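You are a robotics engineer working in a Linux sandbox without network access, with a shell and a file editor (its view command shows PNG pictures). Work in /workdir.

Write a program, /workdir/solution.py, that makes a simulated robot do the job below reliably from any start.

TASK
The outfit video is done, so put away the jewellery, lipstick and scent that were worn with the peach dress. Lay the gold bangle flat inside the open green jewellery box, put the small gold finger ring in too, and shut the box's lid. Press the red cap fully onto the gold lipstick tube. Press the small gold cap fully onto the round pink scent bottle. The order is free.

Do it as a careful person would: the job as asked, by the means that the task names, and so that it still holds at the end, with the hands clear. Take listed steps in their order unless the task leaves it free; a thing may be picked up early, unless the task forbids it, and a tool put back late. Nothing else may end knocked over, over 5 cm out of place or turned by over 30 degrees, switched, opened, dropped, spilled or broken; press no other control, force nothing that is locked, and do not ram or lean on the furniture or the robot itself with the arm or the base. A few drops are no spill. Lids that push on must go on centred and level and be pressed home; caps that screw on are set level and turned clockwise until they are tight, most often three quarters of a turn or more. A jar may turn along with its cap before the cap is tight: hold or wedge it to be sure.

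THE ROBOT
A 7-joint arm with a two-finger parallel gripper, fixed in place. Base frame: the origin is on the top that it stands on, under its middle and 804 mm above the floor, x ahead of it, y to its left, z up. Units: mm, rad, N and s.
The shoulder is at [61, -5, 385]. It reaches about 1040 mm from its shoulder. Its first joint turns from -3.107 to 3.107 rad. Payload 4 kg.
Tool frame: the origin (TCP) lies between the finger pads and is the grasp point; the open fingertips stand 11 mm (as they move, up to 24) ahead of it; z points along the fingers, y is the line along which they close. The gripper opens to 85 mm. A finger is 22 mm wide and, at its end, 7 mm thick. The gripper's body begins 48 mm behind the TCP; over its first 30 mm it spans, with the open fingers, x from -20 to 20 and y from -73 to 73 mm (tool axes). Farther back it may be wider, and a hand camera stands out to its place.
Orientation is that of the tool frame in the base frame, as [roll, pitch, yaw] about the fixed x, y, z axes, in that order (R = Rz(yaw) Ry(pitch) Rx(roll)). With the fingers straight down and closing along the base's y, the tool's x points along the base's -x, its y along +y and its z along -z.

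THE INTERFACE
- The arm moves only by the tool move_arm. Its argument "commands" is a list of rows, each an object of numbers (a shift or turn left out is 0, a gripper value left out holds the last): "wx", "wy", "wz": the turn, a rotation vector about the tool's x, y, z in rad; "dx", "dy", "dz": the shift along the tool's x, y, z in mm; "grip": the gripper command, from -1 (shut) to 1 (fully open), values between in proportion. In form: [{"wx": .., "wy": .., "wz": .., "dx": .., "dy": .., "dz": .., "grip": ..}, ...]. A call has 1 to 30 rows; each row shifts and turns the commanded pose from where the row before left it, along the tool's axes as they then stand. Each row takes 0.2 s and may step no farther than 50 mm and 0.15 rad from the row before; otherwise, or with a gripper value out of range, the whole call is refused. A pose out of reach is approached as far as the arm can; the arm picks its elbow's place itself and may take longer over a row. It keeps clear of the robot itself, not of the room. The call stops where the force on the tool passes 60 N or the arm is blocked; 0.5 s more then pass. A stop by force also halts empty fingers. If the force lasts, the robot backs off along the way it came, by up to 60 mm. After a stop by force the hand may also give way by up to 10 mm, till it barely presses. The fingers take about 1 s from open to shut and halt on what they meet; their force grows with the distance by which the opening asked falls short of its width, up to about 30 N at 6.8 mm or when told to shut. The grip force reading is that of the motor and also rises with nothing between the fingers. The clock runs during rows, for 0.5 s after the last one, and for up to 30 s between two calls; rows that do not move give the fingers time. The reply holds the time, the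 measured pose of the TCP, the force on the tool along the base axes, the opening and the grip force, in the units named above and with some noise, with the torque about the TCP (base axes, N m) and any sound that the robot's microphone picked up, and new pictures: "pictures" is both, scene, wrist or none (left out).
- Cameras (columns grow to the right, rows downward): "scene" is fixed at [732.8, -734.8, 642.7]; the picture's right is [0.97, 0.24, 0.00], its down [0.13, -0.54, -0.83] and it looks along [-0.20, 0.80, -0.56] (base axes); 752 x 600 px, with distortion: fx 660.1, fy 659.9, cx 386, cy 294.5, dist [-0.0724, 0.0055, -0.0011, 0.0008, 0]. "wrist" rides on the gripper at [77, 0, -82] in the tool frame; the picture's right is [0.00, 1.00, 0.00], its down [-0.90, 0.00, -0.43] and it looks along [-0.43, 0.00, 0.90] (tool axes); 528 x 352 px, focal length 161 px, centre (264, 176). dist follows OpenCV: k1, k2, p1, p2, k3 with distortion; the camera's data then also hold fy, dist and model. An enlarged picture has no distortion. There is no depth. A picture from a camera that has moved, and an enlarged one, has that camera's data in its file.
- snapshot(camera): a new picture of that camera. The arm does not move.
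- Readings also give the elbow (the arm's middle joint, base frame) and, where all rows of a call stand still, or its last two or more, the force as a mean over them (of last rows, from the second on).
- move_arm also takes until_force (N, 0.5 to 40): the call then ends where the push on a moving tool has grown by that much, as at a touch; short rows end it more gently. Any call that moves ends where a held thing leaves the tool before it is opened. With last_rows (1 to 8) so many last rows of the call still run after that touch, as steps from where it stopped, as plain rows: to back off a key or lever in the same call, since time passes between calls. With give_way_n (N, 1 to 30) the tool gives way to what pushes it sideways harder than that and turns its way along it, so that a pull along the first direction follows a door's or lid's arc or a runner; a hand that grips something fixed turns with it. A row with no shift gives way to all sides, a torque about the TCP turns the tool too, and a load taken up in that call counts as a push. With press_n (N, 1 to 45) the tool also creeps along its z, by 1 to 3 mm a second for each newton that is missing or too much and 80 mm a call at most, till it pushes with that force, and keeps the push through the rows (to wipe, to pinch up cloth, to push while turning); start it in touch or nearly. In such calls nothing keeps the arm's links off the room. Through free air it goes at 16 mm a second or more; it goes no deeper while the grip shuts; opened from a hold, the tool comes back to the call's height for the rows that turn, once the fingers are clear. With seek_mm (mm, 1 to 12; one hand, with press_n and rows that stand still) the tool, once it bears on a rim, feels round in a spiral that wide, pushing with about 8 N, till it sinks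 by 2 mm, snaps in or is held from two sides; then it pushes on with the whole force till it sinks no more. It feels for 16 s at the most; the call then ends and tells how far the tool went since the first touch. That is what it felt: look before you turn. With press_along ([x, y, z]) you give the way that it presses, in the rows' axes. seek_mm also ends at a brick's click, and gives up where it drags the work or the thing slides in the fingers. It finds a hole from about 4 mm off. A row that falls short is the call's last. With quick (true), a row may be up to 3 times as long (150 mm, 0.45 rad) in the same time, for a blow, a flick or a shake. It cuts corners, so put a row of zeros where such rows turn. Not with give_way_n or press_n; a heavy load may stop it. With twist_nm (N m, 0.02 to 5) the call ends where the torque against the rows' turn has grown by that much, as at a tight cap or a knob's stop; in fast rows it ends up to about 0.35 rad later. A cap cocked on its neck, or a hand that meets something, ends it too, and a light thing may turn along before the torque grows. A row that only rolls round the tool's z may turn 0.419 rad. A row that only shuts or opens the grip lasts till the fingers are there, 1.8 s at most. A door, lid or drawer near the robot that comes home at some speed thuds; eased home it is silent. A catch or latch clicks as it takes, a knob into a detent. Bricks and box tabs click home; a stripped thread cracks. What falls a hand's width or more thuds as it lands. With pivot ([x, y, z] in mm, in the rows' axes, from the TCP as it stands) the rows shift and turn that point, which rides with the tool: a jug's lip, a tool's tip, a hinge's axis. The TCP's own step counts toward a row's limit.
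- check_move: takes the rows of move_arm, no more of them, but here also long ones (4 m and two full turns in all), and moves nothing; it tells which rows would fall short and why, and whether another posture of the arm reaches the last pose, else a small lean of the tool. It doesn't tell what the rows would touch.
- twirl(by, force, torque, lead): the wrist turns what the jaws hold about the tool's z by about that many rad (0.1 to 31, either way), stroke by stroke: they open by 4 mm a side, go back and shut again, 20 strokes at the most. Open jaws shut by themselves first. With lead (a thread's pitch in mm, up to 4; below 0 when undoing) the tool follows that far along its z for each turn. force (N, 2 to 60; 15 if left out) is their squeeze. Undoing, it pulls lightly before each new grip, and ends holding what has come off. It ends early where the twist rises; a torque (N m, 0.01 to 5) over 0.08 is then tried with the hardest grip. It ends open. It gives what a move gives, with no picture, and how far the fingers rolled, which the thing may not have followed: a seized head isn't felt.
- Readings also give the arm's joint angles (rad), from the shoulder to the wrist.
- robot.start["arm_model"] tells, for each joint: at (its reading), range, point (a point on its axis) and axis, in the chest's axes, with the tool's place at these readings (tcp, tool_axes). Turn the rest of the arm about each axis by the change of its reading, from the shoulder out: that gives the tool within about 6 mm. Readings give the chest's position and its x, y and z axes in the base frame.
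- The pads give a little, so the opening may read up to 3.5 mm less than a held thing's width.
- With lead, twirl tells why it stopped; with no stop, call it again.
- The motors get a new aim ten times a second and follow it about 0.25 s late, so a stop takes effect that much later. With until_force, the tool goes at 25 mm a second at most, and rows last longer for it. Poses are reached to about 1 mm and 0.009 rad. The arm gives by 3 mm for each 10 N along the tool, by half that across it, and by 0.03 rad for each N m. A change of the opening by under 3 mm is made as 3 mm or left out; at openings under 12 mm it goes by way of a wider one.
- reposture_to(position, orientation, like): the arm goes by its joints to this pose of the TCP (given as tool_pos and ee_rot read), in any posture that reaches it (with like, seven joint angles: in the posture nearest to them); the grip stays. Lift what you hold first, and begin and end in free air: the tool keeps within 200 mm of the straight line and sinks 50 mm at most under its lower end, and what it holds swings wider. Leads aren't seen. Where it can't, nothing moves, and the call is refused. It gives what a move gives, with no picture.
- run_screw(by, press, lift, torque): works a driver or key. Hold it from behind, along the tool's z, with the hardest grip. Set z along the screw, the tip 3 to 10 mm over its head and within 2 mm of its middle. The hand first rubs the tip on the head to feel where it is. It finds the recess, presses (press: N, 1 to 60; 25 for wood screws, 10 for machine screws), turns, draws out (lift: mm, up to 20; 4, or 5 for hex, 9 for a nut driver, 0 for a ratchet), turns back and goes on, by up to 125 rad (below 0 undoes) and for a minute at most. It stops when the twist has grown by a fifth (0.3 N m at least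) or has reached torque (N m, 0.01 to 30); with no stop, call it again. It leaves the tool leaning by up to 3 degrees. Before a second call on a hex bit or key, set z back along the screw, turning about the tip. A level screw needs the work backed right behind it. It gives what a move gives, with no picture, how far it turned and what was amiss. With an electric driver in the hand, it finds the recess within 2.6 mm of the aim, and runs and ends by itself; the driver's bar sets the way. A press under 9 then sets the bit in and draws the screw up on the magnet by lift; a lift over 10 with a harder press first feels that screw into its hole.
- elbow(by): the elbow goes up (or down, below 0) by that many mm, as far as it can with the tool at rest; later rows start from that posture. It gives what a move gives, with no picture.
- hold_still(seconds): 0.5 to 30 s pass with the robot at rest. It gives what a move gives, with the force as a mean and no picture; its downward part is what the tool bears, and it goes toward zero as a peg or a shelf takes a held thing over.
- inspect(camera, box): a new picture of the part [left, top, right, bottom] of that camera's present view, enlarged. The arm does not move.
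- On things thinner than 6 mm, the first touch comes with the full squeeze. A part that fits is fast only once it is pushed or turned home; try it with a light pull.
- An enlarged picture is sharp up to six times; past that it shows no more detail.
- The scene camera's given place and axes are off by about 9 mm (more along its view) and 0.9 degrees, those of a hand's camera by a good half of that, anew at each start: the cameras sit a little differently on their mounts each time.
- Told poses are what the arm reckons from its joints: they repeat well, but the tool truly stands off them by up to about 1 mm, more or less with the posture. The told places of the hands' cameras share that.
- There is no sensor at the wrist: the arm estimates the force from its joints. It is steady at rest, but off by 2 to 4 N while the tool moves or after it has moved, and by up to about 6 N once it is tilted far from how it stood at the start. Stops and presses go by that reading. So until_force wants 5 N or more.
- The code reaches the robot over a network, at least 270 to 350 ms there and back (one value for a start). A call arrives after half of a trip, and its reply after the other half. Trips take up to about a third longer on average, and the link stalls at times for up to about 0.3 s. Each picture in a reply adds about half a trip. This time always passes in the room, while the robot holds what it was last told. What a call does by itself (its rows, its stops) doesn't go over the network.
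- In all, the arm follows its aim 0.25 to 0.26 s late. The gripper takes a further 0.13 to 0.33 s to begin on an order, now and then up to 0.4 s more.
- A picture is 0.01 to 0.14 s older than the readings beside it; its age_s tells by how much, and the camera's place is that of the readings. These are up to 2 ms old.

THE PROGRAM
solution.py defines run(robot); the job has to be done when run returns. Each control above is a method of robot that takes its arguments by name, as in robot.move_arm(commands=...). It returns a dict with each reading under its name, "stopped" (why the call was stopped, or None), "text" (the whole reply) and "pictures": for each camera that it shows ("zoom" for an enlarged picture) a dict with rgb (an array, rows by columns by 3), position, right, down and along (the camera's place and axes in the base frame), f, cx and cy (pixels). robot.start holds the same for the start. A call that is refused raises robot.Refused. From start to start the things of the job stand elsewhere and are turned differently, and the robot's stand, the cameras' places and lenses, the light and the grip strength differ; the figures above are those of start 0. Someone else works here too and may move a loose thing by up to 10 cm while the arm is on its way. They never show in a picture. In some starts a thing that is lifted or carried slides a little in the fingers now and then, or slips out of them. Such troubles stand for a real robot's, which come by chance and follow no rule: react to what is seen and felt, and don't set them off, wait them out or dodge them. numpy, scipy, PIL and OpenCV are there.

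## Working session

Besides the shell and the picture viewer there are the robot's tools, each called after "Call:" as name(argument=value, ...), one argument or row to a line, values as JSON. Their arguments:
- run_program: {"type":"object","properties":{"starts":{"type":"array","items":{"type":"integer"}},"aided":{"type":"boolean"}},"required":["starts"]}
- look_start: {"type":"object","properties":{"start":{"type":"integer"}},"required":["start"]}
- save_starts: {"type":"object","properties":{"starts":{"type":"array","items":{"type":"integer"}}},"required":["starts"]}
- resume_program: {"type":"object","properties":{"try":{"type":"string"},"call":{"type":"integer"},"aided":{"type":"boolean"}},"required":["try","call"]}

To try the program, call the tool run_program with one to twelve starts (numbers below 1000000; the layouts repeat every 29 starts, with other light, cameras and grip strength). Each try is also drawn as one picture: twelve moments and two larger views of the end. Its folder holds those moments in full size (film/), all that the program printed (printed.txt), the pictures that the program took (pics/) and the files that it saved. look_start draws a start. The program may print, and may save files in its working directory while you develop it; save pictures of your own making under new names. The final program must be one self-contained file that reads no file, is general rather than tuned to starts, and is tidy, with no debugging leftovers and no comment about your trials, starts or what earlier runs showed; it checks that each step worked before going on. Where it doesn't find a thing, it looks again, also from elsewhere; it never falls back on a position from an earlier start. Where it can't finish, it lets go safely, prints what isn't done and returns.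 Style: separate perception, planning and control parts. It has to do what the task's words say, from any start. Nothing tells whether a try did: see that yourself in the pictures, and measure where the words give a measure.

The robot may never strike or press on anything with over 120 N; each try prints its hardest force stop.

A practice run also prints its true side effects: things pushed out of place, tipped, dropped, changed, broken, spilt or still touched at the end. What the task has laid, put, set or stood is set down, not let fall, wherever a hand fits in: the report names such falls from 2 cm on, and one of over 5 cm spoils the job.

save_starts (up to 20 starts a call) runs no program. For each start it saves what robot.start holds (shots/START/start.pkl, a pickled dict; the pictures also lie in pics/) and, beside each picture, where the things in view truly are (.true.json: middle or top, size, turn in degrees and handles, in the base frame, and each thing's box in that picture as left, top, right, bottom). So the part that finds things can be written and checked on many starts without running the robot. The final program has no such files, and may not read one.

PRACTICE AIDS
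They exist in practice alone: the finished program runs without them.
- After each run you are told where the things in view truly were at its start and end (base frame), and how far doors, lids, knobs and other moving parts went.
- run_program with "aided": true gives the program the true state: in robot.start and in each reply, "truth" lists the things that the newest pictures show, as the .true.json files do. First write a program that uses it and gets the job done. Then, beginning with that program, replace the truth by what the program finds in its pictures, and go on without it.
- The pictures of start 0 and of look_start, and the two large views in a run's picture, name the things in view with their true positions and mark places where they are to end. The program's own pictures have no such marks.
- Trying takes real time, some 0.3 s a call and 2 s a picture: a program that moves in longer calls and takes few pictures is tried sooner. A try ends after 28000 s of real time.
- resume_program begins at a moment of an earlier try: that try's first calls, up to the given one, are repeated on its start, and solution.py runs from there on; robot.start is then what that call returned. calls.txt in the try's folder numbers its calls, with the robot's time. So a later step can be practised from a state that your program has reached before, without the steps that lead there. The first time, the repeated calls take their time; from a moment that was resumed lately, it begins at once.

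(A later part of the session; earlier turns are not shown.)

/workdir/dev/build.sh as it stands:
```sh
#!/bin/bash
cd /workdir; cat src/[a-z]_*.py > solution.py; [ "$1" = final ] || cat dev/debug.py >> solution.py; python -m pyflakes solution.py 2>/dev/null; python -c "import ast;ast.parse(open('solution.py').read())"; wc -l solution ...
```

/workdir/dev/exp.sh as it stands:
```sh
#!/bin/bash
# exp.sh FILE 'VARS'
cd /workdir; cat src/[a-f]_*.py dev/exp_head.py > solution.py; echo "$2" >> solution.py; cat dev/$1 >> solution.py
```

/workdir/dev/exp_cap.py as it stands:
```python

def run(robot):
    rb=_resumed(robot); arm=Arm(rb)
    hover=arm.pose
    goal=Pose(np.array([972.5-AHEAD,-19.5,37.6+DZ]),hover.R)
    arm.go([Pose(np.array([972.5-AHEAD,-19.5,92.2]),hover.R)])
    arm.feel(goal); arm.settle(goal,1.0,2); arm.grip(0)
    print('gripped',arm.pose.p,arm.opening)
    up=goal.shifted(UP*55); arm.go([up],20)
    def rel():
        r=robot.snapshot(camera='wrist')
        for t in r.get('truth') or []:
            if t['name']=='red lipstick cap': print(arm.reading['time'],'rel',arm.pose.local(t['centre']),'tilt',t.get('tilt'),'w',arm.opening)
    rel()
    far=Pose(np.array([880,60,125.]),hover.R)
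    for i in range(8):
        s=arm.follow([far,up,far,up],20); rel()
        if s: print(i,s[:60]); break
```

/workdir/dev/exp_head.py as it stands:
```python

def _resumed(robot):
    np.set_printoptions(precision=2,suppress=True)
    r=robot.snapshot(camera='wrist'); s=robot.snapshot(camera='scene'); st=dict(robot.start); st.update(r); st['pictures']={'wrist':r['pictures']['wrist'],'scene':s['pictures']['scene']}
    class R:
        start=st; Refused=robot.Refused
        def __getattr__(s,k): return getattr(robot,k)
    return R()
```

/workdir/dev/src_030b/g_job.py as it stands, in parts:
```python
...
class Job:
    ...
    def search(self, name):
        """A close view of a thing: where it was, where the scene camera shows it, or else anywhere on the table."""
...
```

Call:
resume_program(
  try="028_start124",
  call=263,
  aided=true,
)

```text
start 124: the program ran to its end; ended at 510 s after 19 calls; force stops 0; side effects: lipstick cap tipped; picture: runs/037_start124/film.png
truly, at the start (base frame, mm): bangle middle [470.0, 60.0, 3.0], turned 108.0 degrees; jewellery box top [703.0, -35.0, 6.0], turned -177.0 degrees; ring middle [392.0, 76.0, 2.0], turned 52.0 degrees; jewellery box middle [703.0, -35.0, 25.0], turned -177.0 degrees; jewellery box lid middle [634.0, -39.0, 109.0], turned to 100.0 degrees (shut 0.0, open 100.0); red lipstick middle [956.0, 91.0, 32.0], turned -141.0 degrees; rose scent bottle middle [304.0, 82.0, 35.0], turned -165.0 degrees; rose scent cap middle [290.0, -80.0, 11.0], turned 0.0 degrees
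truly, at the end (base frame, mm): jewellery box middle [701.0, -35.0, 25.0], turned -176.0 degrees; jewellery box lid middle [705.0, -35.0, 56.0], turned to -0.0 degrees (shut 0.0, open 100.0); red lipstick middle [956.0, 91.0, 32.0], turned -141.0 degrees; rose scent bottle middle [304.0, 82.0, 35.0], turned -165.0 degrees; red lipstick cap middle [721.0, 69.0, 10.0], turned 83.0 degrees; polish dauber middle [730.0, 170.0, 37.0], turned 0.0 degrees; polish lid middle [640.0, 180.0, 15.0], turned 0.0 degrees; polish tin middle [640.0, 180.0, 8.0], turned 0.0 degrees; shoe brush middle [700.0, 275.0, 20.0], turned 5.0 degrees
truly, parts that move: jewellery box lid turns from 0 (shut) to 100 (open) degrees: 100 at the start, -0 to 100 on the way, -0 at the end
gripped [980.1 -18.9  36.8] 18.7
470.5 rel [-12.23  -0.71  11.68] tilt 1 w 18.7
477.6 rel [-12.31  -0.28  11.88] tilt 1 w 18.7
485.2 rel [-11.62  -0.2   12.55] tilt 0 w 18.7
492.2 rel [-12.12  -0.32  11.78] tilt 1 w 18.7
499.0 rel [-12.32  -0.62  12.15] tilt 0 w 18.7
506.1 rel [-11.72  -0.12  12.18] tilt 0 w 18.7
509.0 rel [-205.34  -28.59  -51.13] tilt 90 w 0.0
5 stopped in row 9: the held thing left the tool; the commande
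```

```bash
cd /workdir; cat > dev/captilt.py <<'EOF'
import re,glob,numpy as np
rows=[]
for d in sorted(glob.glob('runs/0[23][0-9]_start*')):
    try: L=open(d+'/log.txt').read().split('\n')
    except: continue
    prone=any('left the tool' in l for l in L)
    cur=None
    for l in L:
        m=re.search(r'#(\d+) t (\S+) rows (\d+) (\S*) +F? ?\[([^\]]*)\] \[([^\]]*)\]',l)
        if m: t=float(m.group(2)); rot=eval('['+m.group(6)+']')
        r=re.search(r'REL (\w+ cap) \[([^\]]*)\]',l)
        if r and cur is None and 'SLID' not in l: cur=[d[5:],r.group(1),t,np.degrees(np.arccos(abs(np.cos(rot[0])*np.cos(rot[1])))),'lying' if re.search(r'tilt (8|9)\d',l) else '']
        if cur and ('left the tool' in l or l.startswith('> press') or l.startswith('> set_down')):
            rows.append((cur[0],cur[1],cur[3],t-cur[2],prone,'left the tool' in l,cur[4])); cur=None; skip=True
for lo,hi in((0,3),(3,13),(13,23),(23,33),(33,38),(38,43),(43,90)):
    for pr in (True,False):
        r=[x for x in rows if lo<=x[2]<hi and x[4]==pr and not x[6]]
        print(lo,hi,'prone' if pr else 'calm ','n',len(r),'secs %.0f'%sum(x[3] for x in r),'drops',sum(x[5] for x in r),'red',sum(x[1]=='red cap' for x in r))
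EOF
python dev/captilt.py
```

```text
0 3 prone n 0 secs 0 drops 0 red 0
0 3 calm  n 0 secs 0 drops 0 red 0
3 13 prone n 5 secs 69 drops 0 red 5
3 13 calm  n 15 secs 194 drops 0 red 15
13 23 prone n 24 secs 309 drops 0 red 17
13 23 calm  n 52 secs 693 drops 0 red 40
23 33 prone n 11 secs 173 drops 0 red 0
23 33 calm  n 16 secs 218 drops 0 red 0
33 38 prone n 4 secs 52 drops 0 red 0
33 38 calm  n 13 secs 175 drops 0 red 0
38 43 prone n 4 secs 71 drops 1 red 3
38 43 calm  n 12 secs 158 drops 0 red 0
43 90 prone n 8 secs 95 drops 4 red 5
43 90 calm  n 10 secs 146 drops 0 red 4
```

```bash
cd /workdir; sed -i 's/range(8)/range(5)/; s/\[far,up,far,up\]/[far,up]*7/' dev/exp_cap.py; dev/exp.sh exp_cap.py 'AHEAD=0;DZ=-10'
```

```text
(no output)
```

Call:
resume_program(
  try="028_start124",
  call=263,
  aided=true,
)

```text
start 124: the program ran to its end; ended at 488 s after 11 calls; force stops 0; side effects: lipstick cap tipped; picture: runs/038_start124/film.png
truly, at the start (base frame, mm): bangle middle [470.0, 60.0, 3.0], turned 108.0 degrees; jewellery box top [703.0, -35.0, 6.0], turned -177.0 degrees; ring middle [392.0, 76.0, 2.0], turned 52.0 degrees; jewellery box middle [703.0, -35.0, 25.0], turned -177.0 degrees; jewellery box lid middle [634.0, -39.0, 109.0], turned to 100.0 degrees (shut 0.0, open 100.0); red lipstick middle [956.0, 91.0, 32.0], turned -141.0 degrees; rose scent bottle middle [304.0, 82.0, 35.0], turned -165.0 degrees; rose scent cap middle [290.0, -80.0, 11.0], turned 0.0 degrees
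truly, at the end (base frame, mm): jewellery box middle [701.0, -35.0, 25.0], turned -176.0 degrees; jewellery box lid middle [705.0, -35.0, 56.0], turned to -0.0 degrees (shut 0.0, open 100.0); red lipstick middle [956.0, 91.0, 32.0], turned -141.0 degrees; rose scent bottle middle [304.0, 82.0, 35.0], turned -165.0 degrees; red lipstick cap middle [1010.0, -28.0, 10.0], turned 79.0 degrees; polish dauber middle [730.0, 170.0, 37.0], turned 0.0 degrees; polish lid middle [640.0, 180.0, 15.0], turned 0.0 degrees; polish tin middle [640.0, 180.0, 8.0], turned 0.0 degrees; shoe brush middle [700.0, 275.0, 20.0], turned 5.0 degrees
truly, parts that move: jewellery box lid turns from 0 (shut) to 100 (open) degrees: 100 at the start, -0 to 100 on the way, -0 at the end
gripped [971.8 -20.4  27.8] 18.7
470.7 rel [ 0.78  0.52 10.46] tilt 0 w 18.7
487.9 rel [-16.31  26.14 100.8 ] tilt 90 w 0.0
0 stopped in row 12: the held thing left the tool; the command
```

```bash
cd /workdir; dev/exp.sh exp_cap.py 'AHEAD=0;DZ=11'
```

```text
(no output)
```

Call:
resume_program(
  try="028_start124",
  call=263,
  aided=true,
)

```text
start 124: the program ran to its end; ended at 513 s after 16 calls; force stops 0; side effects: lipstick cap tipped; picture: runs/039_start124/film.png
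truly, at the start (base frame, mm): bangle middle [470.0, 60.0, 3.0], turned 108.0 degrees; jewellery box top [703.0, -35.0, 6.0], turned -177.0 degrees; ring middle [392.0, 76.0, 2.0], turned 52.0 degrees; jewellery box middle [703.0, -35.0, 25.0], turned -177.0 degrees; jewellery box lid middle [634.0, -39.0, 109.0], turned to 100.0 degrees (shut 0.0, open 100.0); red lipstick middle [956.0, 91.0, 32.0], turned -141.0 degrees; rose scent bottle middle [304.0, 82.0, 35.0], turned -165.0 degrees; rose scent cap middle [290.0, -80.0, 11.0], turned 0.0 degrees
truly, at the end (base frame, mm): jewellery box middle [701.0, -35.0, 25.0], turned -176.0 degrees; jewellery box lid middle [705.0, -35.0, 56.0], turned to -0.0 degrees (shut 0.0, open 100.0); red lipstick middle [956.0, 91.0, 32.0], turned -141.0 degrees; rose scent bottle middle [304.0, 82.0, 35.0], turned -165.0 degrees; red lipstick cap middle [887.0, 38.0, 10.0], turned -71.0 degrees; polish dauber middle [730.0, 170.0, 37.0], turned 0.0 degrees; polish lid middle [640.0, 180.0, 15.0], turned 0.0 degrees; polish tin middle [640.0, 180.0, 8.0], turned 0.0 degrees; shoe brush middle [700.0, 275.0, 20.0], turned 5.0 degrees
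truly, parts that move: jewellery box lid turns from 0 (shut) to 100 (open) degrees: 100 at the start, -0 to 100 on the way, -0 at the end
gripped [972.2 -19.7  48.5] 19.2
470.7 rel [-15.96   0.66  26.14] tilt 0 w 19.2
495.6 rel [-15.13   0.53  25.94] tilt 0 w 19.2
512.5 rel [-98.75 -17.36  46.74] tilt 90 w 0.0
1 stopped in row 7: the held thing left the tool; the commande
```

```bash
cd /workdir; dev/build.sh; cat dev/right1.py; echo ------; cat dev/right2.py; echo -----; cat dev/lib.py dev/lay.py | head -60
```

```text
2167 solution.py
from lay import *
import time,pickle
CL=pickle.load(open('clutter.pkl','rb'))
def lying(name,xy,yaw,z0,kind='side'):
    R={'side':turn(bearing(yaw+np.pi/2)*np.pi/2),'up':turn([np.pi,0,0]),'ok':np.eye(3)}[kind]
    t=Thing(name,Pose(np.zeros(3),R)); t=t.shifted(np.array([*xy,0])-t.middle); return t.shifted(UP*(z0-t.points()[:,2].min()))
def setup(s,lid=0):
    T,z0=fullT(s); th={n:true_thing(T,n,z0) for n in TN if TN[n] in T}; th[BOX]=replace(th[BOX],lid=lid)
    return T,th,z0
def chain(cap,th,z0,cl,verbose=False):
    name=cap.name
    free=[th[n].middle for n in (BANGLE,RING,name) if n in th]
    room=Room.among(z0,[t for n,t in th.items() if n not in (name,*HOOPS)],cl)
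    for k in range(5):
        if cap.axis[2]>0.7: return k
        c,v=plan_righting(cap,room,[cap.middle]+free)
        if v is None: return -1-k
        if verbose: print('  cost %.1f'%c,[(x.pose.p.round(),round(np.degrees(np.arccos(-x.pose.R[2,2]))),round(twist_of(x.pose),2)) for x in v])
        free.append(cap.middle)
        cap=replace(cap,pose=v[1].pose@v[0].pose.inverse()@cap.pose)
    return -9
if __name__=='__main__':
  if sys.argv[1]=='one':
    for lid in (LID_OPEN,0):
        T,th,z0=setup(15,lid)
        print(lid,chain(lying(RED_CAP,(787,-21),np.arctan2(.42,.91),z0),th,z0,CL[15],True))
  else:
    rng=np.random.default_rng(int(sys.argv[2])); res=[]
    for s in eval(sys.argv[1]):
        T,th,z0=setup(s); o=[]; t0=time.time()
        yaw=np.radians([T[k]['yaw'] for k in ('polish tin','red lipstick cap','rose scent cap') if 'yaw' in T.get(k,{})][0]); rc=th[RED_CAP].pose.p[:2]; w_=bearing(yaw-np.pi/2)[:2]
        for name in (RED_CAP,RED_CAP,RED_CAP,GOLD_CAP,GOLD_CAP,GOLD_CAP):
            base=SOCKETS[name].base
            if base not in th: continue
            while True:
                xy=th[name].pose.p[:2]+rng.random()*(th[base].pose.p-th[name].pose.p)[:2]+rng.normal(0,70,2)
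                kind='side' if name==RED_CAP else rng.choice(['side','up'])
                cap=lying(name,xy,rng.random()*6.28,z0,kind)
                r=Room.among(z0,[t for n,t in th.items() if n not in (name,*HOOPS)])
                if (xy-rc)@w_<125 and r.gaps(cap.points())>0.5 and outside(th[BOX],cap.middle)>5: break
            k=chain(cap,th,z0,CL.get(s,())); res.append(k)
            o.append('%d'%k if k>=0 else 'X%d(%s %s d%d az%.0f gap %.0f)'%(k,name[:3],kind,flat_distance(xy,SHOULDER),np.degrees(azimuth(xy)),r.gaps(cap.points())))
        print(s,' '.join(o),'%.0fs'%(time.time()-t0),flush=True)
    print('fail',np.mean(np.array(res)<0),len(res))
------
from right1 import *
def picks(cap,room):
    hold=HOLDS[cap.name]; body,fingers=hand_points(hold.opening),hand_points(round(hold.width))
    quarters=np.array((0,1,2,3) if abs(cap.height-hold.width)<2 else (0,2))
    headings=SPINS if abs(cap.axis[2])>0.7 else np.arctan2(cap.axis[1],cap.axis[0])+np.pi/2*quarters
    o=[]
    for tilt in np.radians((-33,0,20,40,57)):
        r=[]
        for h in headings:
            R=attitude(h,tilt); pose=Pose(cap.middle-R[:,2]*(fingertip(hold.width)-5),R)
            pose=pose.shifted(UP*max(0,room.table+1.5-pose.apply(fingers)[:,2].min())); v=Visit(pose,pose.shifted(UP*35))
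            e=max(strain(pose),strain(v.hover))
            r.append('s' if e==np.inf else 'r' if room.risk(v.shaft(),body)==np.inf else 'O')
        o.append(''.join(r))
    return o
rng=np.random.default_rng(1); n=0; bad=0
for s in range(29):
    T,th,z0=setup(s)
    yaw=np.radians([T[k]['yaw'] for k in ('polish tin','red lipstick cap','rose scent cap') if 'yaw' in T.get(k,{})][0]); rc=th[RED_CAP].pose.p[:2]; w_=bearing(yaw-np.pi/2)[:2]
    for name in (RED_CAP,)*5+(GOLD_CAP,)*5:
        base=SOCKETS[name].base
        if base not in th: continue
        r=Room.among(z0,[t for n_,t in th.items() if n_ not in (name,*HOOPS)])
        while True:
            xy=th[name].pose.p[:2]+rng.random()*(th[base].pose.p-th[name].pose.p)[:2]+rng.normal(0,70,2)
            kind='side' if name==RED_CAP else rng.choice(['side','up'])
            cap=lying(name,xy,rng.random()*6.28,z0,kind)
            if (xy-rc)@w_<125 and r.gaps(cap.points())>0.5 and outside(th[BOX],cap.middle)>5: break
        o=picks(cap,r); n+=1
        if 'O' not in ''.join(o):
            bad+=1; print(s,name,kind,'d%d az%.0f relyaw %.0f gap %.0f'%(flat_distance(xy,SHOULDER),np.degrees(azimuth(xy)),np.degrees(wrap(2*(np.arctan2(cap.axis[1],cap.axis[0])-azimuth(xy)))/2),r.gaps(cap.points())),o if kind=='side' else [set(x) for x in o])
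print(bad,n)
-----
import sys,glob; sys.path.insert(0,'/workdir/dev')
exec(''.join(open(f).read() for f in sorted(glob.glob('/workdir/src/[a-z]_*.py'))))
from data import *
TN={BANGLE:'bangle',RING:'ring',BOX:'jewellery box',LIPSTICK:'red lipstick',RED_CAP:'red lipstick cap',BOTTLE:'rose scent bottle',GOLD_CAP:'rose scent cap'}
def true_thing(T,n,z0):
    t=T[TN[n]]; return Thing(n,Pose(np.array([*t['centre'][:2],z0],float),turn([0,0,np.radians(t['yaw']) if n==BOX else 0])))
def remounted(camera, mount): return camera @ Pose(mount[:3], turn(mount[3:]))
def overlay(view,things,zoom=1):
    im=cv2.resize(view.rgb,None,fx=zoom,fy=zoom,interpolation=cv2.INTER_CUBIC)
    for t in things:
        o=trace(view,t,2.5,())
        if not o: continue
        px=view.project(t.points()); pts=px[o.ends[:,0]]*(1-o.along[:,None])+px[o.ends[:,1]]*o.along[:,None]
        for p,s in zip(pts,o.seen): cv2.circle(im,tuple(np.round(((p+.5)*zoom-.5)*16).astype(int)),8,(0,255,0) if s else (0,0,255),-1,cv2.LINE_AA,4)
    return im[:,:,::-1].copy()
from lib import *
def fullT(s):
    T=truth(s); z0=T['jewellery box']['foot_top_z'][0]
    loc={'polish tin':(0,0),'red lipstick cap':(-99,382),'rose scent cap':(431,-63)}
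    ref=[n for n in loc if n in T]
    if not ref:
        T['polish tin']=dict(centre=[410,-170,0],yaw=135); ref=['polish tin']
    ref=ref[0]
    for n,h in [('red lipstick cap',20),('rose scent cap',11)]:
        if n not in T:
            d=Rotation.from_euler('z',T[ref]['yaw']-135,degrees=True).apply([*(np.array(loc[n])-loc[ref]),0])
            T[n]=dict(centre=[T[ref]['centre'][0]+d[0],T[ref]['centre'][1]+d[1],z0+h])
    return T,z0
if __name__=='__main__':
  for s in range(29):
    T,z0=fullT(s); o=[]
    for n in TN:
        if TN[n] not in T: o.append(n[:4]+' ?'); continue
        c=T[TN[n]]['centre']; az=np.degrees(np.arctan2(c[1],c[0]-60))
        o.append('%s %3d@%4d'%(n[:5],np.hypot(c[0]-60,c[1]),az)+(' y%4d'%((T[TN[n]]['yaw']-az+180)%360-180) if n==BOX else ''))
    print('%2d'%s,int(z0),'|'.join(o))
```

```bash
cd /workdir; cat src/c_vision.py
```

```text
# ======================================================================================
# Perception
# ======================================================================================

# How far a colour's tint has to drop across an outline for that to count as an edge.
EDGE_CONTRAST = {"gold": 0.13, "red": 0.2, "pink": 0.2, "green": 0.12}


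class View:
    """A picture without distortion, and the camera that took it."""

    def __init__(self, rgb, pose, f, centre):
        self.rgb, self.pose, self.f, self.centre = rgb, pose, f, np.asarray(centre, float)

    @classmethod
    def of(cls, picture):
        """The view of a picture as the robot gives it."""
        rgb, f, cx, cy = picture["rgb"], picture["f"], picture["cx"], picture["cy"]
        if "dist" in picture:
            lens = np.array([[f, 0, cx], [0, picture.get("fy", f), cy], [0, 0, 1]])
            ideal = np.array([[f, 0, cx], [0, f, cy], [0, 0, 1]])
            rgb = cv2.undistort(rgb, lens, np.asarray(picture["dist"], float), None, ideal)
        axes = Rotation.from_matrix(np.column_stack([picture["right"], picture["down"], picture["along"]]))
        return cls(rgb, Pose(np.asarray(picture["position"], float), axes.as_matrix()), f, (cx - 0.5, cy - 0.5))

    @classmethod
    def joined(cls, tiles):
        """One view from equally enlarged parts of a camera's picture."""
        centre = np.max([tile.centre for tile in tiles], axis=0)
        corners = [np.round(centre - tile.centre).astype(int) for tile in tiles]
        width, height = np.max(corners, axis=0) + tiles[0].size
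        rgb = np.zeros((height, width, 3), np.uint8)
        for tile, (left, top) in zip(tiles, corners):
            rgb[top:top + tile.size[1], left:left + tile.size[0]] = tile.rgb
        return cls(rgb, tiles[0].pose, tiles[0].f, centre)

    @property
    def size(self):
        return np.array(self.rgb.shape[1::-1])

    def placed(self, pose):
        """The same picture with the camera's pose given in another frame."""
        view = copy.copy(self)
        view.pose = pose
        return view

    def project(self, points):
        local = self.pose.local(points)
        return self.centre + self.f * local[..., :2] / np.maximum(local[..., 2:], 1e-3)

    def depth(self, point):
        return self.pose.local(point)[2]

    def contains(self, pixels, margin=0):
        return np.all((pixels >= margin) & (pixels <= self.size - 1 - margin), axis=-1)

    def at_height(self, pixel, z):
        """Where the ray of a pixel comes down to a height; None if it does not."""
        ray = self.pose.R @ np.append((np.asarray(pixel) - self.centre) / self.f, 1)
        if ray[2] > -0.1 or z > self.pose.p[2]:
            return None
        return self.pose.p + ray * (z - self.pose.p[2]) / ray[2]

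    def slid(self, thing, z):
        """A thing moved along the line of sight until its middle is at a height."""
        return thing.shifted(self.at_height(self.project(thing.middle), z) - thing.middle)

    @cached_property
    def tints(self):
        """For each colour a map that grows with likeness to it, whatever the brightness."""
        light = np.log(cv2.GaussianBlur(self.rgb.astype(np.float32), (0, 0), 0.7) + 12)
        warm, yellow = light[..., 0] - light[..., 1], light[..., 1] - light[..., 2]
        return {"gold": yellow, "red": warm, "pink": warm - yellow, "green": -warm}

    @cached_property
    def colours(self):
        """For each colour a map from 0 to 1 of how surely a pixel has it."""
        def ramp(values, low, high):
            return np.clip((values - low) / (high - low), 0, 1)

        def around(values):
            small = cv2.resize(values, None, fx=1 / 8, fy=1 / 8, interpolation=cv2.INTER_AREA)
            small = cv2.medianBlur(np.clip(small * 100 + 100, 0, 255).astype(np.uint8), 25)
            return (cv2.resize(small, tuple(self.size)).astype(np.float32) - 100) / 100

        warm, yellow, pink = self.tints["red"], self.tints["gold"], self.tints["pink"]
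        return {"gold": ramp(yellow - around(yellow), 0.08, 0.26) * ramp(yellow, 0.25, 0.45) * ramp(-pink, -0.05, 0.15),
                "red": ramp(warm, 0.55, 0.8) * ramp(pink, 0.3, 0.6),
                "pink": ramp(pink, 0.25, 0.45) * ramp(-yellow, -0.2, -0.05) * ramp(warm, 0.2, 0.35),
                "green": ramp(-warm, -0.04, 0.08)}


def paint(view, thing, corner, size):
    """Masks, by colour, of the visible parts of a thing in a window of the view."""
    parts = sorted(thing.parts(), key=lambda part: -np.linalg.norm(part[1].mean(0) - view.pose.p))
    masks = {colour: np.zeros(size[::-1], np.uint8) for colour, _ in parts}
    for colour, points in parts:
        hull = cv2.convexHull(np.round((view.project(points) - corner) * 16).astype(np.int32))
        for name, mask in masks.items():
            cv2.fillConvexPoly(mask, hull, 255 * (name == colour), cv2.LINE_8, 4)
    return {colour: mask > 0 for colour, mask in masks.items()}


def stencil(view, thing):
    """Weights, by colour, that sum a colour inside a thing's outline less that around it; and their corner."""
    pixels = view.project(thing.points())
    extent = np.ptp(pixels, axis=0)
    if extent.max() < 6 or extent.max() > view.size.max():
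        return None, None
    rim = int(np.clip(0.12 * extent.min(), 2, 12))
    corner = np.floor(pixels.min(0)).astype(int) - rim - 1
    masks = paint(view, thing, corner, tuple(np.ceil(extent).astype(int) + 2 * rim + 3))
    whole = np.any(list(masks.values()), axis=0)
    near = cv2.distanceTransform((~whole).astype(np.uint8), cv2.DIST_L2, 3)
    band = (near > 1) & (near <= rim + 1)
    shares = {colour: np.sqrt(mask.sum()) for colour, mask in masks.items() if mask.any()}
    weights = {colour: (masks[colour] / masks[colour].sum() - band / band.sum()) * share / sum(shares.values())
               for colour, share in shares.items()}
    return {colour: weight.astype(np.float32) for colour, weight in weights.items()}, corner


def window(image, corner, size):
    """A part of an image, with zeros where it lies outside."""
    shift = np.float32([[1, 0, -corner[0]], [0, 1, -corner[1]]])
    return cv2.warpAffine(image, shift, (int(size[0]), int(size[1])), flags=cv2.INTER_NEAREST)


def match(view, colours, thing, reach):
    """Slide a thing level by up to `reach` pixels to where it fits the colours best: (score, thing)."""
    weights, corner = stencil(view, thing)
    if weights is None:
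        return 0.0, thing
    size = np.array(next(iter(weights.values())).shape[::-1]) + 2 * reach
    scores = sum(cv2.matchTemplate(window(colours[colour], corner - reach, size), weight, cv2.TM_CCORR)
                 for colour, weight in weights.items())
    _, score, _, best = cv2.minMaxLoc(scores)
    middle = view.at_height(view.project(thing.middle) + best - reach, thing.middle[2])
    return (0.0, thing) if middle is None else (score, thing.shifted(middle - thing.middle))


def detect(view, colours, guesses, allowed, keep=3):
    """The best places, as (score, thing), for a thing that stands in one of the guessed attitudes."""
    cell = 32
    main = colours[SHAPES[guesses[0].name][0][0]]
    mass = cv2.boxFilter(main, -1, (2 * cell, 2 * cell), normalize=False)
    found = []
    for pixel in itertools.product(*(range(cell, side + cell, 2 * cell) for side in view.size)):
        pixel = np.minimum(pixel, view.size - 1)
        if mass[pixel[1], pixel[0]] < 10:
            continue
        for guess in guesses:
            middle = view.at_height(pixel, guess.middle[2])
            if middle is not None and allowed(middle, 2 * cell * view.depth(middle) / view.f):
                score, thing = match(view, colours, guess.shifted(middle - guess.middle), cell + 4)
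                if score > 0.15:
                    found.append((score, thing))
    found = [match(view, colours, thing, 8) for _, thing in sorted(found, key=lambda hit: -hit[0])[:8 * keep]]
    best = []
    for score, thing in sorted(found, key=lambda hit: -hit[0]):
        is_new = all(flat_distance(thing.middle, other.middle) > thing.radius for _, other in best)
        if is_new and allowed(thing.middle, 0):
            best.append((score, thing))
    return best[:keep]


@dataclass
class Outline:
    """Points on the predicted outline of a thing, and the edges that the picture shows near them."""
    ends: np.ndarray      # pairs of indices into the thing's points
    along: np.ndarray     # how far each outline point lies from the first to the second
    normals: np.ndarray
    edges: np.ndarray
    seen: np.ndarray      # whether an edge was found
    trust: np.ndarray

    def misfit(self, pixels):
        points = pixels[self.ends[:, 0]] * (1 - self.along[:, None]) + pixels[self.ends[:, 1]] * self.along[:, None]
        return np.sum((points - self.edges) * self.normals, axis=1)


def find_edges(tint, points, normals, reach, contrast):
    """Along each normal, where the tint drops most clearly near the point: (offsets, found)."""
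    offsets = np.arange(-reach - 3, reach + 3.01, 0.5)
    grid = (points[:, None] + offsets[None, :, None] * normals[:, None]).astype(np.float32)
    profile = cv2.remap(tint, grid[..., 0], grid[..., 1], cv2.INTER_LINEAR, borderMode=cv2.BORDER_REPLICATE)
    drop = profile[:, :-10] - profile[:, 10:]
    slope = profile[:, 3:-7] - profile[:, 7:-3]
    offsets = offsets[5:-5]
    merit = np.minimum(slope, 2 * contrast) + 0.3 * slope
    merit *= (1 - 0.5 * (offsets / (reach + 1)) ** 2) * (drop > contrast)
    peaks = (slope[:, 1:-1] >= slope[:, :-2]) & (slope[:, 1:-1] > slope[:, 2:])
    merit = merit[:, 1:-1] * peaks
    rows, best = np.arange(len(points)), merit.argmax(1) + 1
    before, at, after = (slope[rows, best + k] for k in (-1, 0, 1))
    shift = (before - after) / np.minimum(before - 2 * at + after, -1e-6) / 2
    return offsets[best] + 0.5 * np.clip(shift, -1, 1), merit.max(1) > 0.4 * contrast


def may_hide(screen, points, view):
    """Whether a convex point set may stand between the camera and any of the points."""
    faces = ConvexHull(screen).equations
    eye, nearest = faces[:, :3] @ view.pose.p + faces[:, 3], (points @ faces[:, :3].T + faces[:, 3]).min(0)
    return view.pose.local(screen)[:, 2].min() > 5 and not np.any((eye > 0) & (nearest > -5))


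def trace(view, thing, reach, screens):
    """The Outline of a thing, left out where its own parts or the `screens` (convex point sets) hide it."""
    parts = thing.parts()
    starts = np.cumsum([0] + [len(points) for _, points in parts])
    parts += [(None, screen) for screen in screens if may_hide(screen, thing.points(), view)]
    pixels = [view.project(points) for _, points in parts]
    ranges = [np.linalg.norm(points.mean(0) - view.pose.p) for _, points in parts]
    hulls = [cv2.convexHull(p.astype(np.float32), returnPoints=False)[:, 0] for p in pixels]
    sides = []
    for p, hull in zip(pixels, hulls):
        step = p[np.roll(hull, -1)] - p[hull]
        length = np.maximum(np.linalg.norm(step, axis=1), 1e-9)
        sides.append((p[hull], step, length, step[:, ::-1] * [1, -1] / length[:, None]))
    pieces = []
    for k, (colour, _) in enumerate(parts[:len(starts) - 1]):
        first, step, length, normal = sides[k]
        total = np.append(0, np.cumsum(length))
        marks = np.arange(1.0, total[-1], max(2.5, total[-1] / 300))
        side = np.searchsorted(total, marks) - 1
        along = (marks - total[side]) / length[side]
        points = first[side] + step[side] * along[:, None]
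        shown = view.contains(points, 3)
        for j, (other, _) in enumerate(parts):
            if j != k and (other == colour or ranges[j] < ranges[k]):
                beyond = points + 1.5 * normal[side]
                shown &= np.max(beyond @ sides[j][3].T - np.sum(sides[j][0] * sides[j][3], axis=1), axis=1) > 0.3
        if shown.any():
            side, along, points = side[shown], along[shown], points[shown]
            offsets, seen = find_edges(view.tints[colour], points, normal[side], reach, EDGE_CONTRAST[colour])
            ends = np.column_stack([hulls[k][side], np.roll(hulls[k], -1)[side]]) + starts[k]
            # Glass has no crisp outline: its colour tells the bottle, but only the neck places it.
            trust = np.full(len(seen), 0.002 if colour == "pink" else 0.2)
            pieces.append((ends, along, normal[side], points + offsets[:, None] * normal[side], seen, trust))
    return Outline(*map(np.concatenate, zip(*pieces))) if pieces else None


@dataclass
class Fit:
    """A thing as fitted to some views."""
    thing: Thing
    support: float        # the share of the outline that lies on an edge, in the view where that is least


def fit(views, thing, freedom, slack, screens=()):
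    """Move a thing until its outline lies on the edges of the views.

    `freedom` is how far it may be off in each value of Thing.nudged (0 holds that value), and `slack` how
    far its outline may be off at first.
    """
    spread = np.pad(np.array(freedom, float), (0, 7 - len(freedom)))
    units = np.diag(spread)[spread > 0]
    scales = [view.f / max(view.depth(thing.middle), 20) for view in views]

    def misfits(values):
        points = thing.nudged(values @ units).points()
        return [outline.misfit(view.project(points)) for view, outline in zip(views, outlines)]

    values = np.zeros(len(units))
    for reach in [*np.geomspace(slack, 0.4, 6), 0.4]:
        reaches = [max(2.5, reach * scale) for scale in scales]
        outlines = [trace(view, thing.nudged(values @ units), pixels, screens) for view, pixels in zip(views, reaches)]
        if not all(outline and outline.seen.any() for outline in outlines):
            return Fit(thing, 0.0)
        seen = np.concatenate([outline.seen for outline in outlines])
        widths = np.repeat(reaches, [len(outline.seen) for outline in outlines]) / 3
        trust = np.concatenate([outline.trust for outline in outlines])[seen]
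        for _ in range(3):
            errors, *probes = [(np.concatenate(misfits(values + step)) / widths)[seen]
                               for step in [0, *1e-3 * np.eye(len(values))]]
            slopes = (np.column_stack(probes) - errors[:, None]) / 1e-3
            weights = trust / (1 + errors ** 2)
            normal = slopes.T @ (slopes * weights[:, None]) + np.eye(len(values))
            values = values - np.linalg.solve(normal, slopes.T @ (weights * errors) + values)
    support = min(np.average(outline.seen & (np.abs(errors) < max(1.5, 0.7 * scale)), weights=outline.trust)
                  for outline, errors, scale in zip(outlines, misfits(values), scales))
    return Fit(thing.nudged(values @ units), float(support))
```

```bash
cd /workdir; cat src/d_cameras.py
```

```text
def guesses_for(name, z, lids=(LID_OPEN,)):
    """The attitudes in which a thing may stand on a surface at height z."""
    if name == BOX:
        return [Thing(name, level(UP * z, yaw), lid) for yaw in np.radians(np.arange(0, 360, 15)) for lid in lids]
    return [Thing(name, level(UP * z))]


def fallen_guesses(name, z, box):
    """The attitudes in which a thing may have come to rest after a fall; `box` is the box, if near."""
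    def resting(R, height):
        thing = Thing(name, Pose(np.zeros(3), R))
        return thing.shifted(UP * (height - thing.points()[:, 2].min()))

    if name in SOCKETS:
        attitudes = [np.eye(3)] + [turn(bearing(yaw) * np.pi / 2) for yaw in np.radians(np.arange(0, 180, 15))]
        heights = (0, BOX_FLOOR if box.lid > LID_SHUT else LID_TOP) if box else (0,)
        return [resting(R, z + height) for R in attitudes for height in heights]
    guesses = [resting(np.eye(3), z + height) for height in (0, BOX_FLOOR, 16, 27, 38, BOX_HEIGHT)]
    if box:
        guesses += [resting(turn(box.pose.R @ bearing(side) * lean), z + BOX_FLOOR / 2)
                    for side in np.radians((0, 90, 180, 270)) for lean in (0.65, 1.0)]
    return guesses


def within_reach(point, margin=0.0):
    """Whether a place lies on the part of the table that the arm works on."""
    distance = flat_distance(point, SHOULDER)
    slack = margin / max(distance, 1.0)
    return 140 - margin < distance < 1090 + margin and -0.9 - slack < azimuth(point) < 2.15 + slack


def unexplained(view, others):
    """The view's colour maps without what the other things account for."""
    colours = {colour: likeness.copy() for colour, likeness in view.colours.items()}
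    for other in others:
        if view.pose.local(other.points())[:, 2].min() > 20:
            spread = 2 * int(np.ceil(4 * view.f / view.depth(other.middle))) + 1
            for colour, mask in paint(view, other, np.zeros(2), tuple(view.size)).items():
                colours[colour][cv2.dilate(mask.astype(np.uint8), np.ones((spread, spread))) > 0] = 0
    return colours


def candidates(view, guesses, others, allowed=within_reach):
    """Where a thing may be in a view, the likeliest place first."""
    return [thing for score, thing in detect(view, unexplained(view, others), guesses, allowed) if score > 0.3]


def survey(view, z):
    """For each thing its candidates in one view; each thing's best accounts for its colours."""
    found = {}
    for name in SHAPES:
        found[name] = candidates(view, guesses_for(name, z), [things[0] for things in found.values() if things])
    return found


def skew_of(view, things):
    """By how much, over its focal length, a view shows the things beside where they are."""
    shifts = []
    for thing in things:
        score, matched = match(view, view.colours, thing, int(35 * view.f / view.depth(thing.middle)))
        if score > 0.4:
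            shifts.append(view.project(matched.middle) - view.project(thing.middle))
    return np.median(shifts, axis=0) / view.f if shifts else None


def displaced(view, thing, others):
    """The thing at another place nearby, if a view plainly shows it there rather than at its own; else None."""
    colours, scale = unexplained(view, others), view.f / view.depth(thing.middle)
    (here, _), (there, moved) = (match(view, colours, thing, int(reach * scale)) for reach in (12, 115))
    return moved if there > max(0.36, here + 0.22) and flat_distance(moved.middle, thing.middle) < 130 else None


def screens_of(things):
    """Point sets of the box's walls and lid, which may hide other things."""
    return [screen for thing in things if thing.name == BOX for screen in thing.screens()]


def shown_share(view, screens, points):
    """The share of the points that a view would show past the screens."""
    hulls = [cv2.convexHull(view.project(screen).astype(np.float32)) for screen in screens]
    pixels = view.project(points)
    free = [all(cv2.pointPolygonTest(hull, pixel, False) < 0 for hull in hulls) for pixel in pixels.tolist()]
    return np.mean(view.contains(pixels) & free)


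def rate(views, thing, others, slack, height_slack, tilt_slack=0.0, support=0.5):
    """The thing fitted to the views near where it is thought to be, and a merit that is over 0 if it is there.

    `support` is the share of a small thing's outline that has to be seen.
    """
    view = views[-1]
    reach = int(slack * view.f / view.depth(thing.middle)) + 1
    score, matched = match(view, unexplained(view, others), thing, reach)
    if thing.name == BOX:
        result = fit(views, matched, (8, 8, height_slack, 0, 0, 0.1, 0.1), 10)
        return min(result.support - 0.4, score - 0.25), result.thing
    freedom = (4, 4, height_slack, tilt_slack, tilt_slack, 0.2 * (abs(thing.axis[2]) < 0.95))
    result = fit(views, matched if score > 0.25 else thing, freedom, 3, screens_of(others))
    return min(3 * (result.support - support), result.support + score - 0.85), result.thing


def confirm(views, thing, others, slack, height_slack, support=0.55):
    """The thing fitted to the views; None if they do not show it near where it is thought to be."""
    merit, fitted = rate(views, thing, others, slack, height_slack, support=support)
    return fitted if merit > 0 else None


def is_unmoved(view, thing, screens, tolerance):
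    """Whether what the view shows of a thing past the screens lies where it should."""
    result = fit([view], thing, (2, 2, 0.5, 0, 0, 0.02 * (thing.name == BOX)), 1.5 * tolerance, screens)
    is_seen = result.support > (0.3 if thing.name == BOX else 0.45)
    return is_seen and flat_distance(result.thing.middle, thing.middle) < tolerance


def hollowness(view, cap, height):
    """How much darker the end of a cap at that height is in its middle than at its rim, and how squarely it is seen."""
    def brightness(*radii):
        pixels = view.project(cap.pose.apply(lathe(*((radius, height) for radius in radii))))[None].astype(np.float32)
        return np.median(cv2.remap(view.rgb.max(axis=2), pixels[..., 0], pixels[..., 1], cv2.INTER_LINEAR))

    toward = view.pose.p - cap.middle
    facing = cap.axis @ toward / np.linalg.norm(toward) * (1 if height else -1)
    return 1 - brightness(3, 5, 6.5) / (max(brightness(cap.radius - 0.7), brightness(cap.radius - 1.2)) + 1.0), facing


def interpret(views, place, guesses, others):
    """How a fallen thing lies near a place, of all the guesses; None if none fits the views."""
    def rated(guess):
        height_slack, tilt_slack = (3, 0.2) if guess.name in HOOPS else (0.5, 0)
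        placed = views[-1].slid(guess.shifted(place - guess.middle), guess.middle[2])
        return rate(views, placed, others, 12, height_slack, tilt_slack)

    merit, thing = max(map(rated, guesses), key=lambda pair: pair[0])
    if merit <= 0:
        return None
    if thing.name in HOOPS and thing.axis[2] > np.cos(0.14):
        thing = Thing(thing.name, level(thing.middle - UP * thing.height / 2))
    if thing.name in SOCKETS:
        ends = [(*hollowness(view, thing, height), height) for view in views for height in (0, thing.height)]
        hollow, _, height = max(ends, key=lambda end: end[1])
        if (hollow > 0.25) == (height > 0):
            thing = thing.nudged(np.concatenate([np.zeros(3), np.pi * thing.pose.R[:, 0], [0]]))
    return thing


def outline_shift(view, thing, other):
    """How far apart the outlines of a thing at two poses are, across the line of sight."""
    ways = np.array([bearing(angle)[:2] for angle in np.linspace(0, 2 * np.pi, 12, endpoint=False)])
    first, second = ((view.project(each.points()) @ ways.T).max(0) for each in (thing, other))
    return np.abs(first - second).max() * view.depth(thing.middle) / view.f


def clutter_in(view, z, known, hand):
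    """Places on the table at which the view shows edges that neither the known things nor the hand explain."""
    scale = view.f / max(view.pose.p[2] - z, 50)
    light = np.log(cv2.GaussianBlur(view.rgb.astype(np.float32), (0, 0), max(1.0, 1.2 * scale)) + 12)
    slope = np.hypot(*np.gradient(light, axis=(0, 1))).max(axis=2) * scale
    explained = np.zeros(slope.shape, np.uint8)
    for thing in known:
        if view.pose.local(thing.points())[:, 2].min() > 20:
            for mask in paint(view, thing, np.zeros(2), tuple(view.size)).values():
                explained[mask] = 1
    for point in hand[view.pose.local(hand)[:, 2] > 20]:
        pixel = np.round(view.project(point)).astype(int).tolist()
        cv2.circle(explained, pixel, int(view.f * 5 / view.depth(point)), 1, -1)
    spread = 2 * int(7 * scale) + 1
    rows, columns = np.nonzero((slope > 0.035) & (cv2.dilate(explained, np.ones((spread, spread))) == 0))
    every = max(1, len(rows) // 1500)
    places = [view.at_height(pixel, z) for pixel in zip(columns[::every], rows[::every])]
    return np.array([place[:2] for place in places if place is not None]).reshape(-1, 2)


def table_edge(clutter, places):
    """The longest line of clutter near the places that has them all on one side, as a frame whose x points out."""
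    best, edge = 20, None
    for angle in np.radians(np.arange(360)):
        frame = level(max(places, key=lambda place: place @ bearing(angle)), angle)
        out, along = ((clutter - frame.p[:2]) @ frame.R[:2, :2]).T
        counts, steps, _ = np.histogram2d(out, along, (np.arange(10, 200, 8), np.arange(-1200, 1200, 20)))
        lengths = np.count_nonzero(counts, axis=1) - steps[:-1] / 20
        if lengths.max() > best:
            best, edge = lengths.max(), frame.shifted(bearing(angle) * steps[lengths.argmax()])
    return edge


def solve_mount(sightings, point):
    """From (view, pixel) pairs of one point: how the camera sits off its told pose, the point, the misses."""
    spread = np.array([30, 30, 10, 5, 5, 8, 0.01, 0.01, 0.01])

    def unpack(values):
        shift, place, twist = np.split(values * spread, 3)
        return Pose(place, turn(twist)), point + shift

    def misses(values):
        mount, moved = unpack(values)
        return np.array([(view.placed(view.pose @ mount).project(moved) - pixel) * view.depth(point) / view.f
                         for view, pixel in sightings])

    values = np.zeros(9)
    for tolerance in (2.0, 0.3):
        values = least_squares(lambda v: np.append(misses(v) / tolerance, v), values, loss="cauchy").x
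    return *unpack(values), np.linalg.norm(misses(values), axis=1)


class Cameras:
    """Takes pictures and hands them on as Views, with the hand camera's measured mount allowed for."""

    def __init__(self, robot):
        self.robot = robot
        self.whole = {name: View.of(picture) for name, picture in robot.start["pictures"].items()}
        self.told_seat = tool_pose(robot.start).inverse() @ self.whole["wrist"].pose
        self.mount = ORIGIN
        self.scene_skew = None

    @property
    def seat(self):
        """The hand camera's pose in the tool frame."""
        return self.told_seat @ self.mount

    def prospect(self, tool):
        """The hand camera's whole field of view with the tool at a pose, for planning."""
        return self.whole["wrist"].placed(tool @ self.seat)

    def enlarged(self, camera, corner, size):
        box = [int(value) for value in (*corner, *(corner + size))]
        view = View.of(self.robot.inspect(camera=camera, box=box)["pictures"]["zoom"])
        return view.placed(view.pose @ self.mount) if camera == "wrist" else view

    def overview(self, camera):
        """All that a camera sees, in finer detail than its plain picture."""
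        whole = self.whole[camera].size
        part = np.round(whole * 0.55).astype(int)
        corners = itertools.product(*((0, rest) for rest in whole - part))
        return View.joined([self.enlarged(camera, np.array(corner), part) for corner in corners])

    def glance(self):
        """The scene camera's plain picture, with its measured skew allowed for."""
        view = View.of(self.robot.snapshot(camera="scene")["pictures"]["scene"])
        return View(view.rgb, view.pose, view.f, view.centre + self.scene_skew * view.f)

    def close_up(self, tool, point, radius):
        """The hand camera's view of a ball about a point, with the tool standing at `tool`."""
        whole = self.prospect(tool)
        share = np.clip(2.3 * whole.f * radius / max(whole.depth(point), 20) / whole.size[1], 1 / 6, 1)
        size = np.round(whole.size * share).astype(int)
        return self.enlarged("wrist", np.clip(np.round(whole.project(point) - size / 2), 0, whole.size - size), size)
```

```bash
cd /workdir/dev; export OMP_NUM_THREADS=1; time python right2.py 2>&1 | cut -c1-150 | tail -60
```

```text
0 red cap side d377 az43 relyaw -29 gap 18 ['sr', 'rr', 'rr', 'rs', 'rs']
0 gold cap up d796 az-14 relyaw -76 gap 14 [{'r', 's'}, {'s'}, {'r', 's'}, {'r', 's'}, {'r', 's'}]
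1 red cap side d368 az50 relyaw -88 gap 3 ['rr', 'rr', 'rr', 'rr', 'rr']
1 red cap side d219 az61 relyaw -4 gap 17 ['sr', 'ss', 'ss', 'ss', 'ss']
2 red cap side d309 az77 relyaw 16 gap 10 ['sr', 'rr', 'ss', 'ss', 'ss']
2 red cap side d322 az92 relyaw 78 gap 30 ['rr', 'rr', 'rr', 'rr', 'rr']
2 gold cap side d810 az29 relyaw -27 gap 15 ['rsss', 'ssss', 'ssrs', 'ssrs', 'ssrs']
2 gold cap side d768 az35 relyaw 68 gap 4 ['srrs', 'ssss', 'sssr', 'rssr', 'sssr']
3 red cap side d351 az40 relyaw 65 gap 18 ['rr', 'rr', 'rr', 'rr', 'rr']
4 red cap side d326 az50 relyaw 71 gap 3 ['rr', 'rr', 'rr', 'rr', 'rr']
4 gold cap up d920 az-24 relyaw -66 gap 30 [{'s'}, {'s'}, {'s'}, {'r', 's'}, {'r', 's'}]
5 red cap side d455 az34 relyaw 65 gap 11 ['rr', 'rr', 'rr', 'rr', 'rr']
5 gold cap side d762 az-16 relyaw -45 gap 2 ['ssrr', 'ssss', 'rrss', 'rrss', 'rrss']
6 gold cap side d954 az-25 relyaw -43 gap 30 ['ssss', 'ssss', 'ssss', 'ssss', 'ssss']
7 gold cap side d940 az26 relyaw -53 gap 30 ['ssss', 'ssss', 'ssss', 'ssss', 'ssss']
8 red cap side d1041 az1 relyaw 76 gap 30 ['ss', 'ss', 'ss', 'ss', 'ss']
8 red cap side d924 az12 relyaw 68 gap 30 ['ss', 'ss', 'ss', 'ss', 'ss']
8 red cap side d935 az3 relyaw -82 gap 21 ['ss', 'ss', 'ss', 'ss', 'ss']
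9 gold cap side d986 az-23 relyaw 20 gap 30 ['ssss', 'ssss', 'ssss', 'ssss', 'ssss']
9 gold cap up d945 az-25 relyaw -65 gap 30 [{'s'}, {'s'}, {'s'}, {'s'}, {'r', 's'}]
10 red cap side d257 az33 relyaw -7 gap 11 ['rs', 'ss', 'ss', 'ss', 'ss']
10 gold cap side d1003 az-16 relyaw -35 gap 30 ['ssss', 'ssss', 'ssss', 'ssss', 'ssss']
10 gold cap up d937 az-17 relyaw -73 gap 30 [{'s'}, {'s'}, {'s'}, {'s'}, {'r', 's'}]
10 gold cap side d967 az-22 relyaw -80 gap 30 ['ssss', 'ssss', 'ssss', 'ssss', 'sssr']
11 gold cap side d917 az-19 relyaw -54 gap 30 ['ssss', 'ssss', 'ssss', 'ssss', 'ssss']
12 red cap side d179 az50 relyaw 54 gap 30 ['rs', 'ss', 'sr', 'sr', 'rr']
12 red cap side d219 az60 relyaw 69 gap 16 ['rs', 'ss', 'sr', 'sr', 'rr']
12 gold cap side d935 az24 relyaw 68 gap 3 ['ssss', 'ssss', 'ssss', 'ssss', 'srss']
15 red cap side d843 az1 relyaw 86 gap 30 ['ss', 'ss', 'ss', 'ss', 'ss']
15 red cap side d881 az4 relyaw -57 gap 30 ['ss', 'ss', 'ss', 'ss', 'ss']
15 red cap side d831 az-2 relyaw -82 gap 30 ['ss', 'ss', 'ss', 'ss', 'ss']
15 red cap side d981 az-1 relyaw -21 gap 30 ['ss', 'ss', 'ss', 'ss', 'ss']
15 red cap side d1006 az4 relyaw -65 gap 30 ['ss', 'ss', 'ss', 'ss', 'ss']
17 red cap side d350 az37 relyaw 67 gap 5 ['rr', 'rr', 'rr', 'rr', 'rr']
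17 gold cap side d943 az-26 relyaw -63 gap 30 ['ssss', 'ssss', 'ssss', 'ssss', 'ssss']
17 gold cap side d854 az-25 relyaw 47 gap 3 ['ssss', 'ssss', 'ssss', 'sssr', 'rssr']
18 red cap side d198 az27 relyaw -7 gap 30 ['sr', 'ss', 'ss', 'ss', 'ss']
20 red cap side d221 az57 relyaw 78 gap 27 ['rr', 'ss', 'sr', 'rr', 'rr']
20 red cap side d178 az49 relyaw -74 gap 25 ['sr', 'ss', 'ss', 'rs', 'rr']
20 red cap side d250 az69 relyaw 52 gap 3 ['rs', 'ss', 'sr', 'sr', 'rr']
21 red cap side d185 az30 relyaw -12 gap 30 ['rs', 'ss', 'ss', 'ss', 'ss']
21 red cap side d298 az39 relyaw -13 gap 16 ['sr', 'sr', 'ss', 'ss', 'ss']
21 red cap side d249 az13 relyaw -17 gap 9 ['rs', 'ss', 'ss', 'ss', 'ss']
22 gold cap up d992 az-31 relyaw -59 gap 1 [{'s'}, {'s'}, {'s'}, {'s'}, {'s'}]
22 gold cap up d1069 az-28 relyaw -62 gap 30 [{'s'}, {'s'}, {'s'}, {'s'}, {'s'}]
24 gold cap up d868 az-19 relyaw -71 gap 15 [{'r', 's'}, {'s'}, {'s'}, {'r', 's'}, {'r', 's'}]
24 gold cap side d932 az-22 relyaw -76 gap 30 ['ssss', 'ssss', 'ssss', 'ssss', 'sssr']
24 gold cap side d935 az-19 relyaw -72 gap 30 ['ssss', 'ssss', 'ssss', 'ssss', 'sssr']
26 gold cap side d924 az-16 relyaw 25 gap 17 ['ssss', 'ssss', 'ssss', 'ssss', 'ssrs']
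27 gold cap up d904 az-21 relyaw -69 gap 19 [{'s'}, {'s'}, {'s'}, {'r', 's'}, {'r', 's'}]
27 gold cap side d943 az-18 relyaw 24 gap 30 ['ssss', 'ssss', 'ssss', 'ssss', 'ssrs']
28 red cap side d240 az36 relyaw -6 gap 30 ['sr', 'ss', 'ss', 'ss', 'ss']
28 red cap side d233 az29 relyaw 12 gap 30 ['sr', 'ss', 'ss', 'ss', 'ss']
28 red cap side d321 az30 relyaw -16 gap 7 ['sr', 'rr', 'ss', 'ss', 'ss']
54 290
real	0m5.382s
user	0m5.210s
sys	0m0.065s
```

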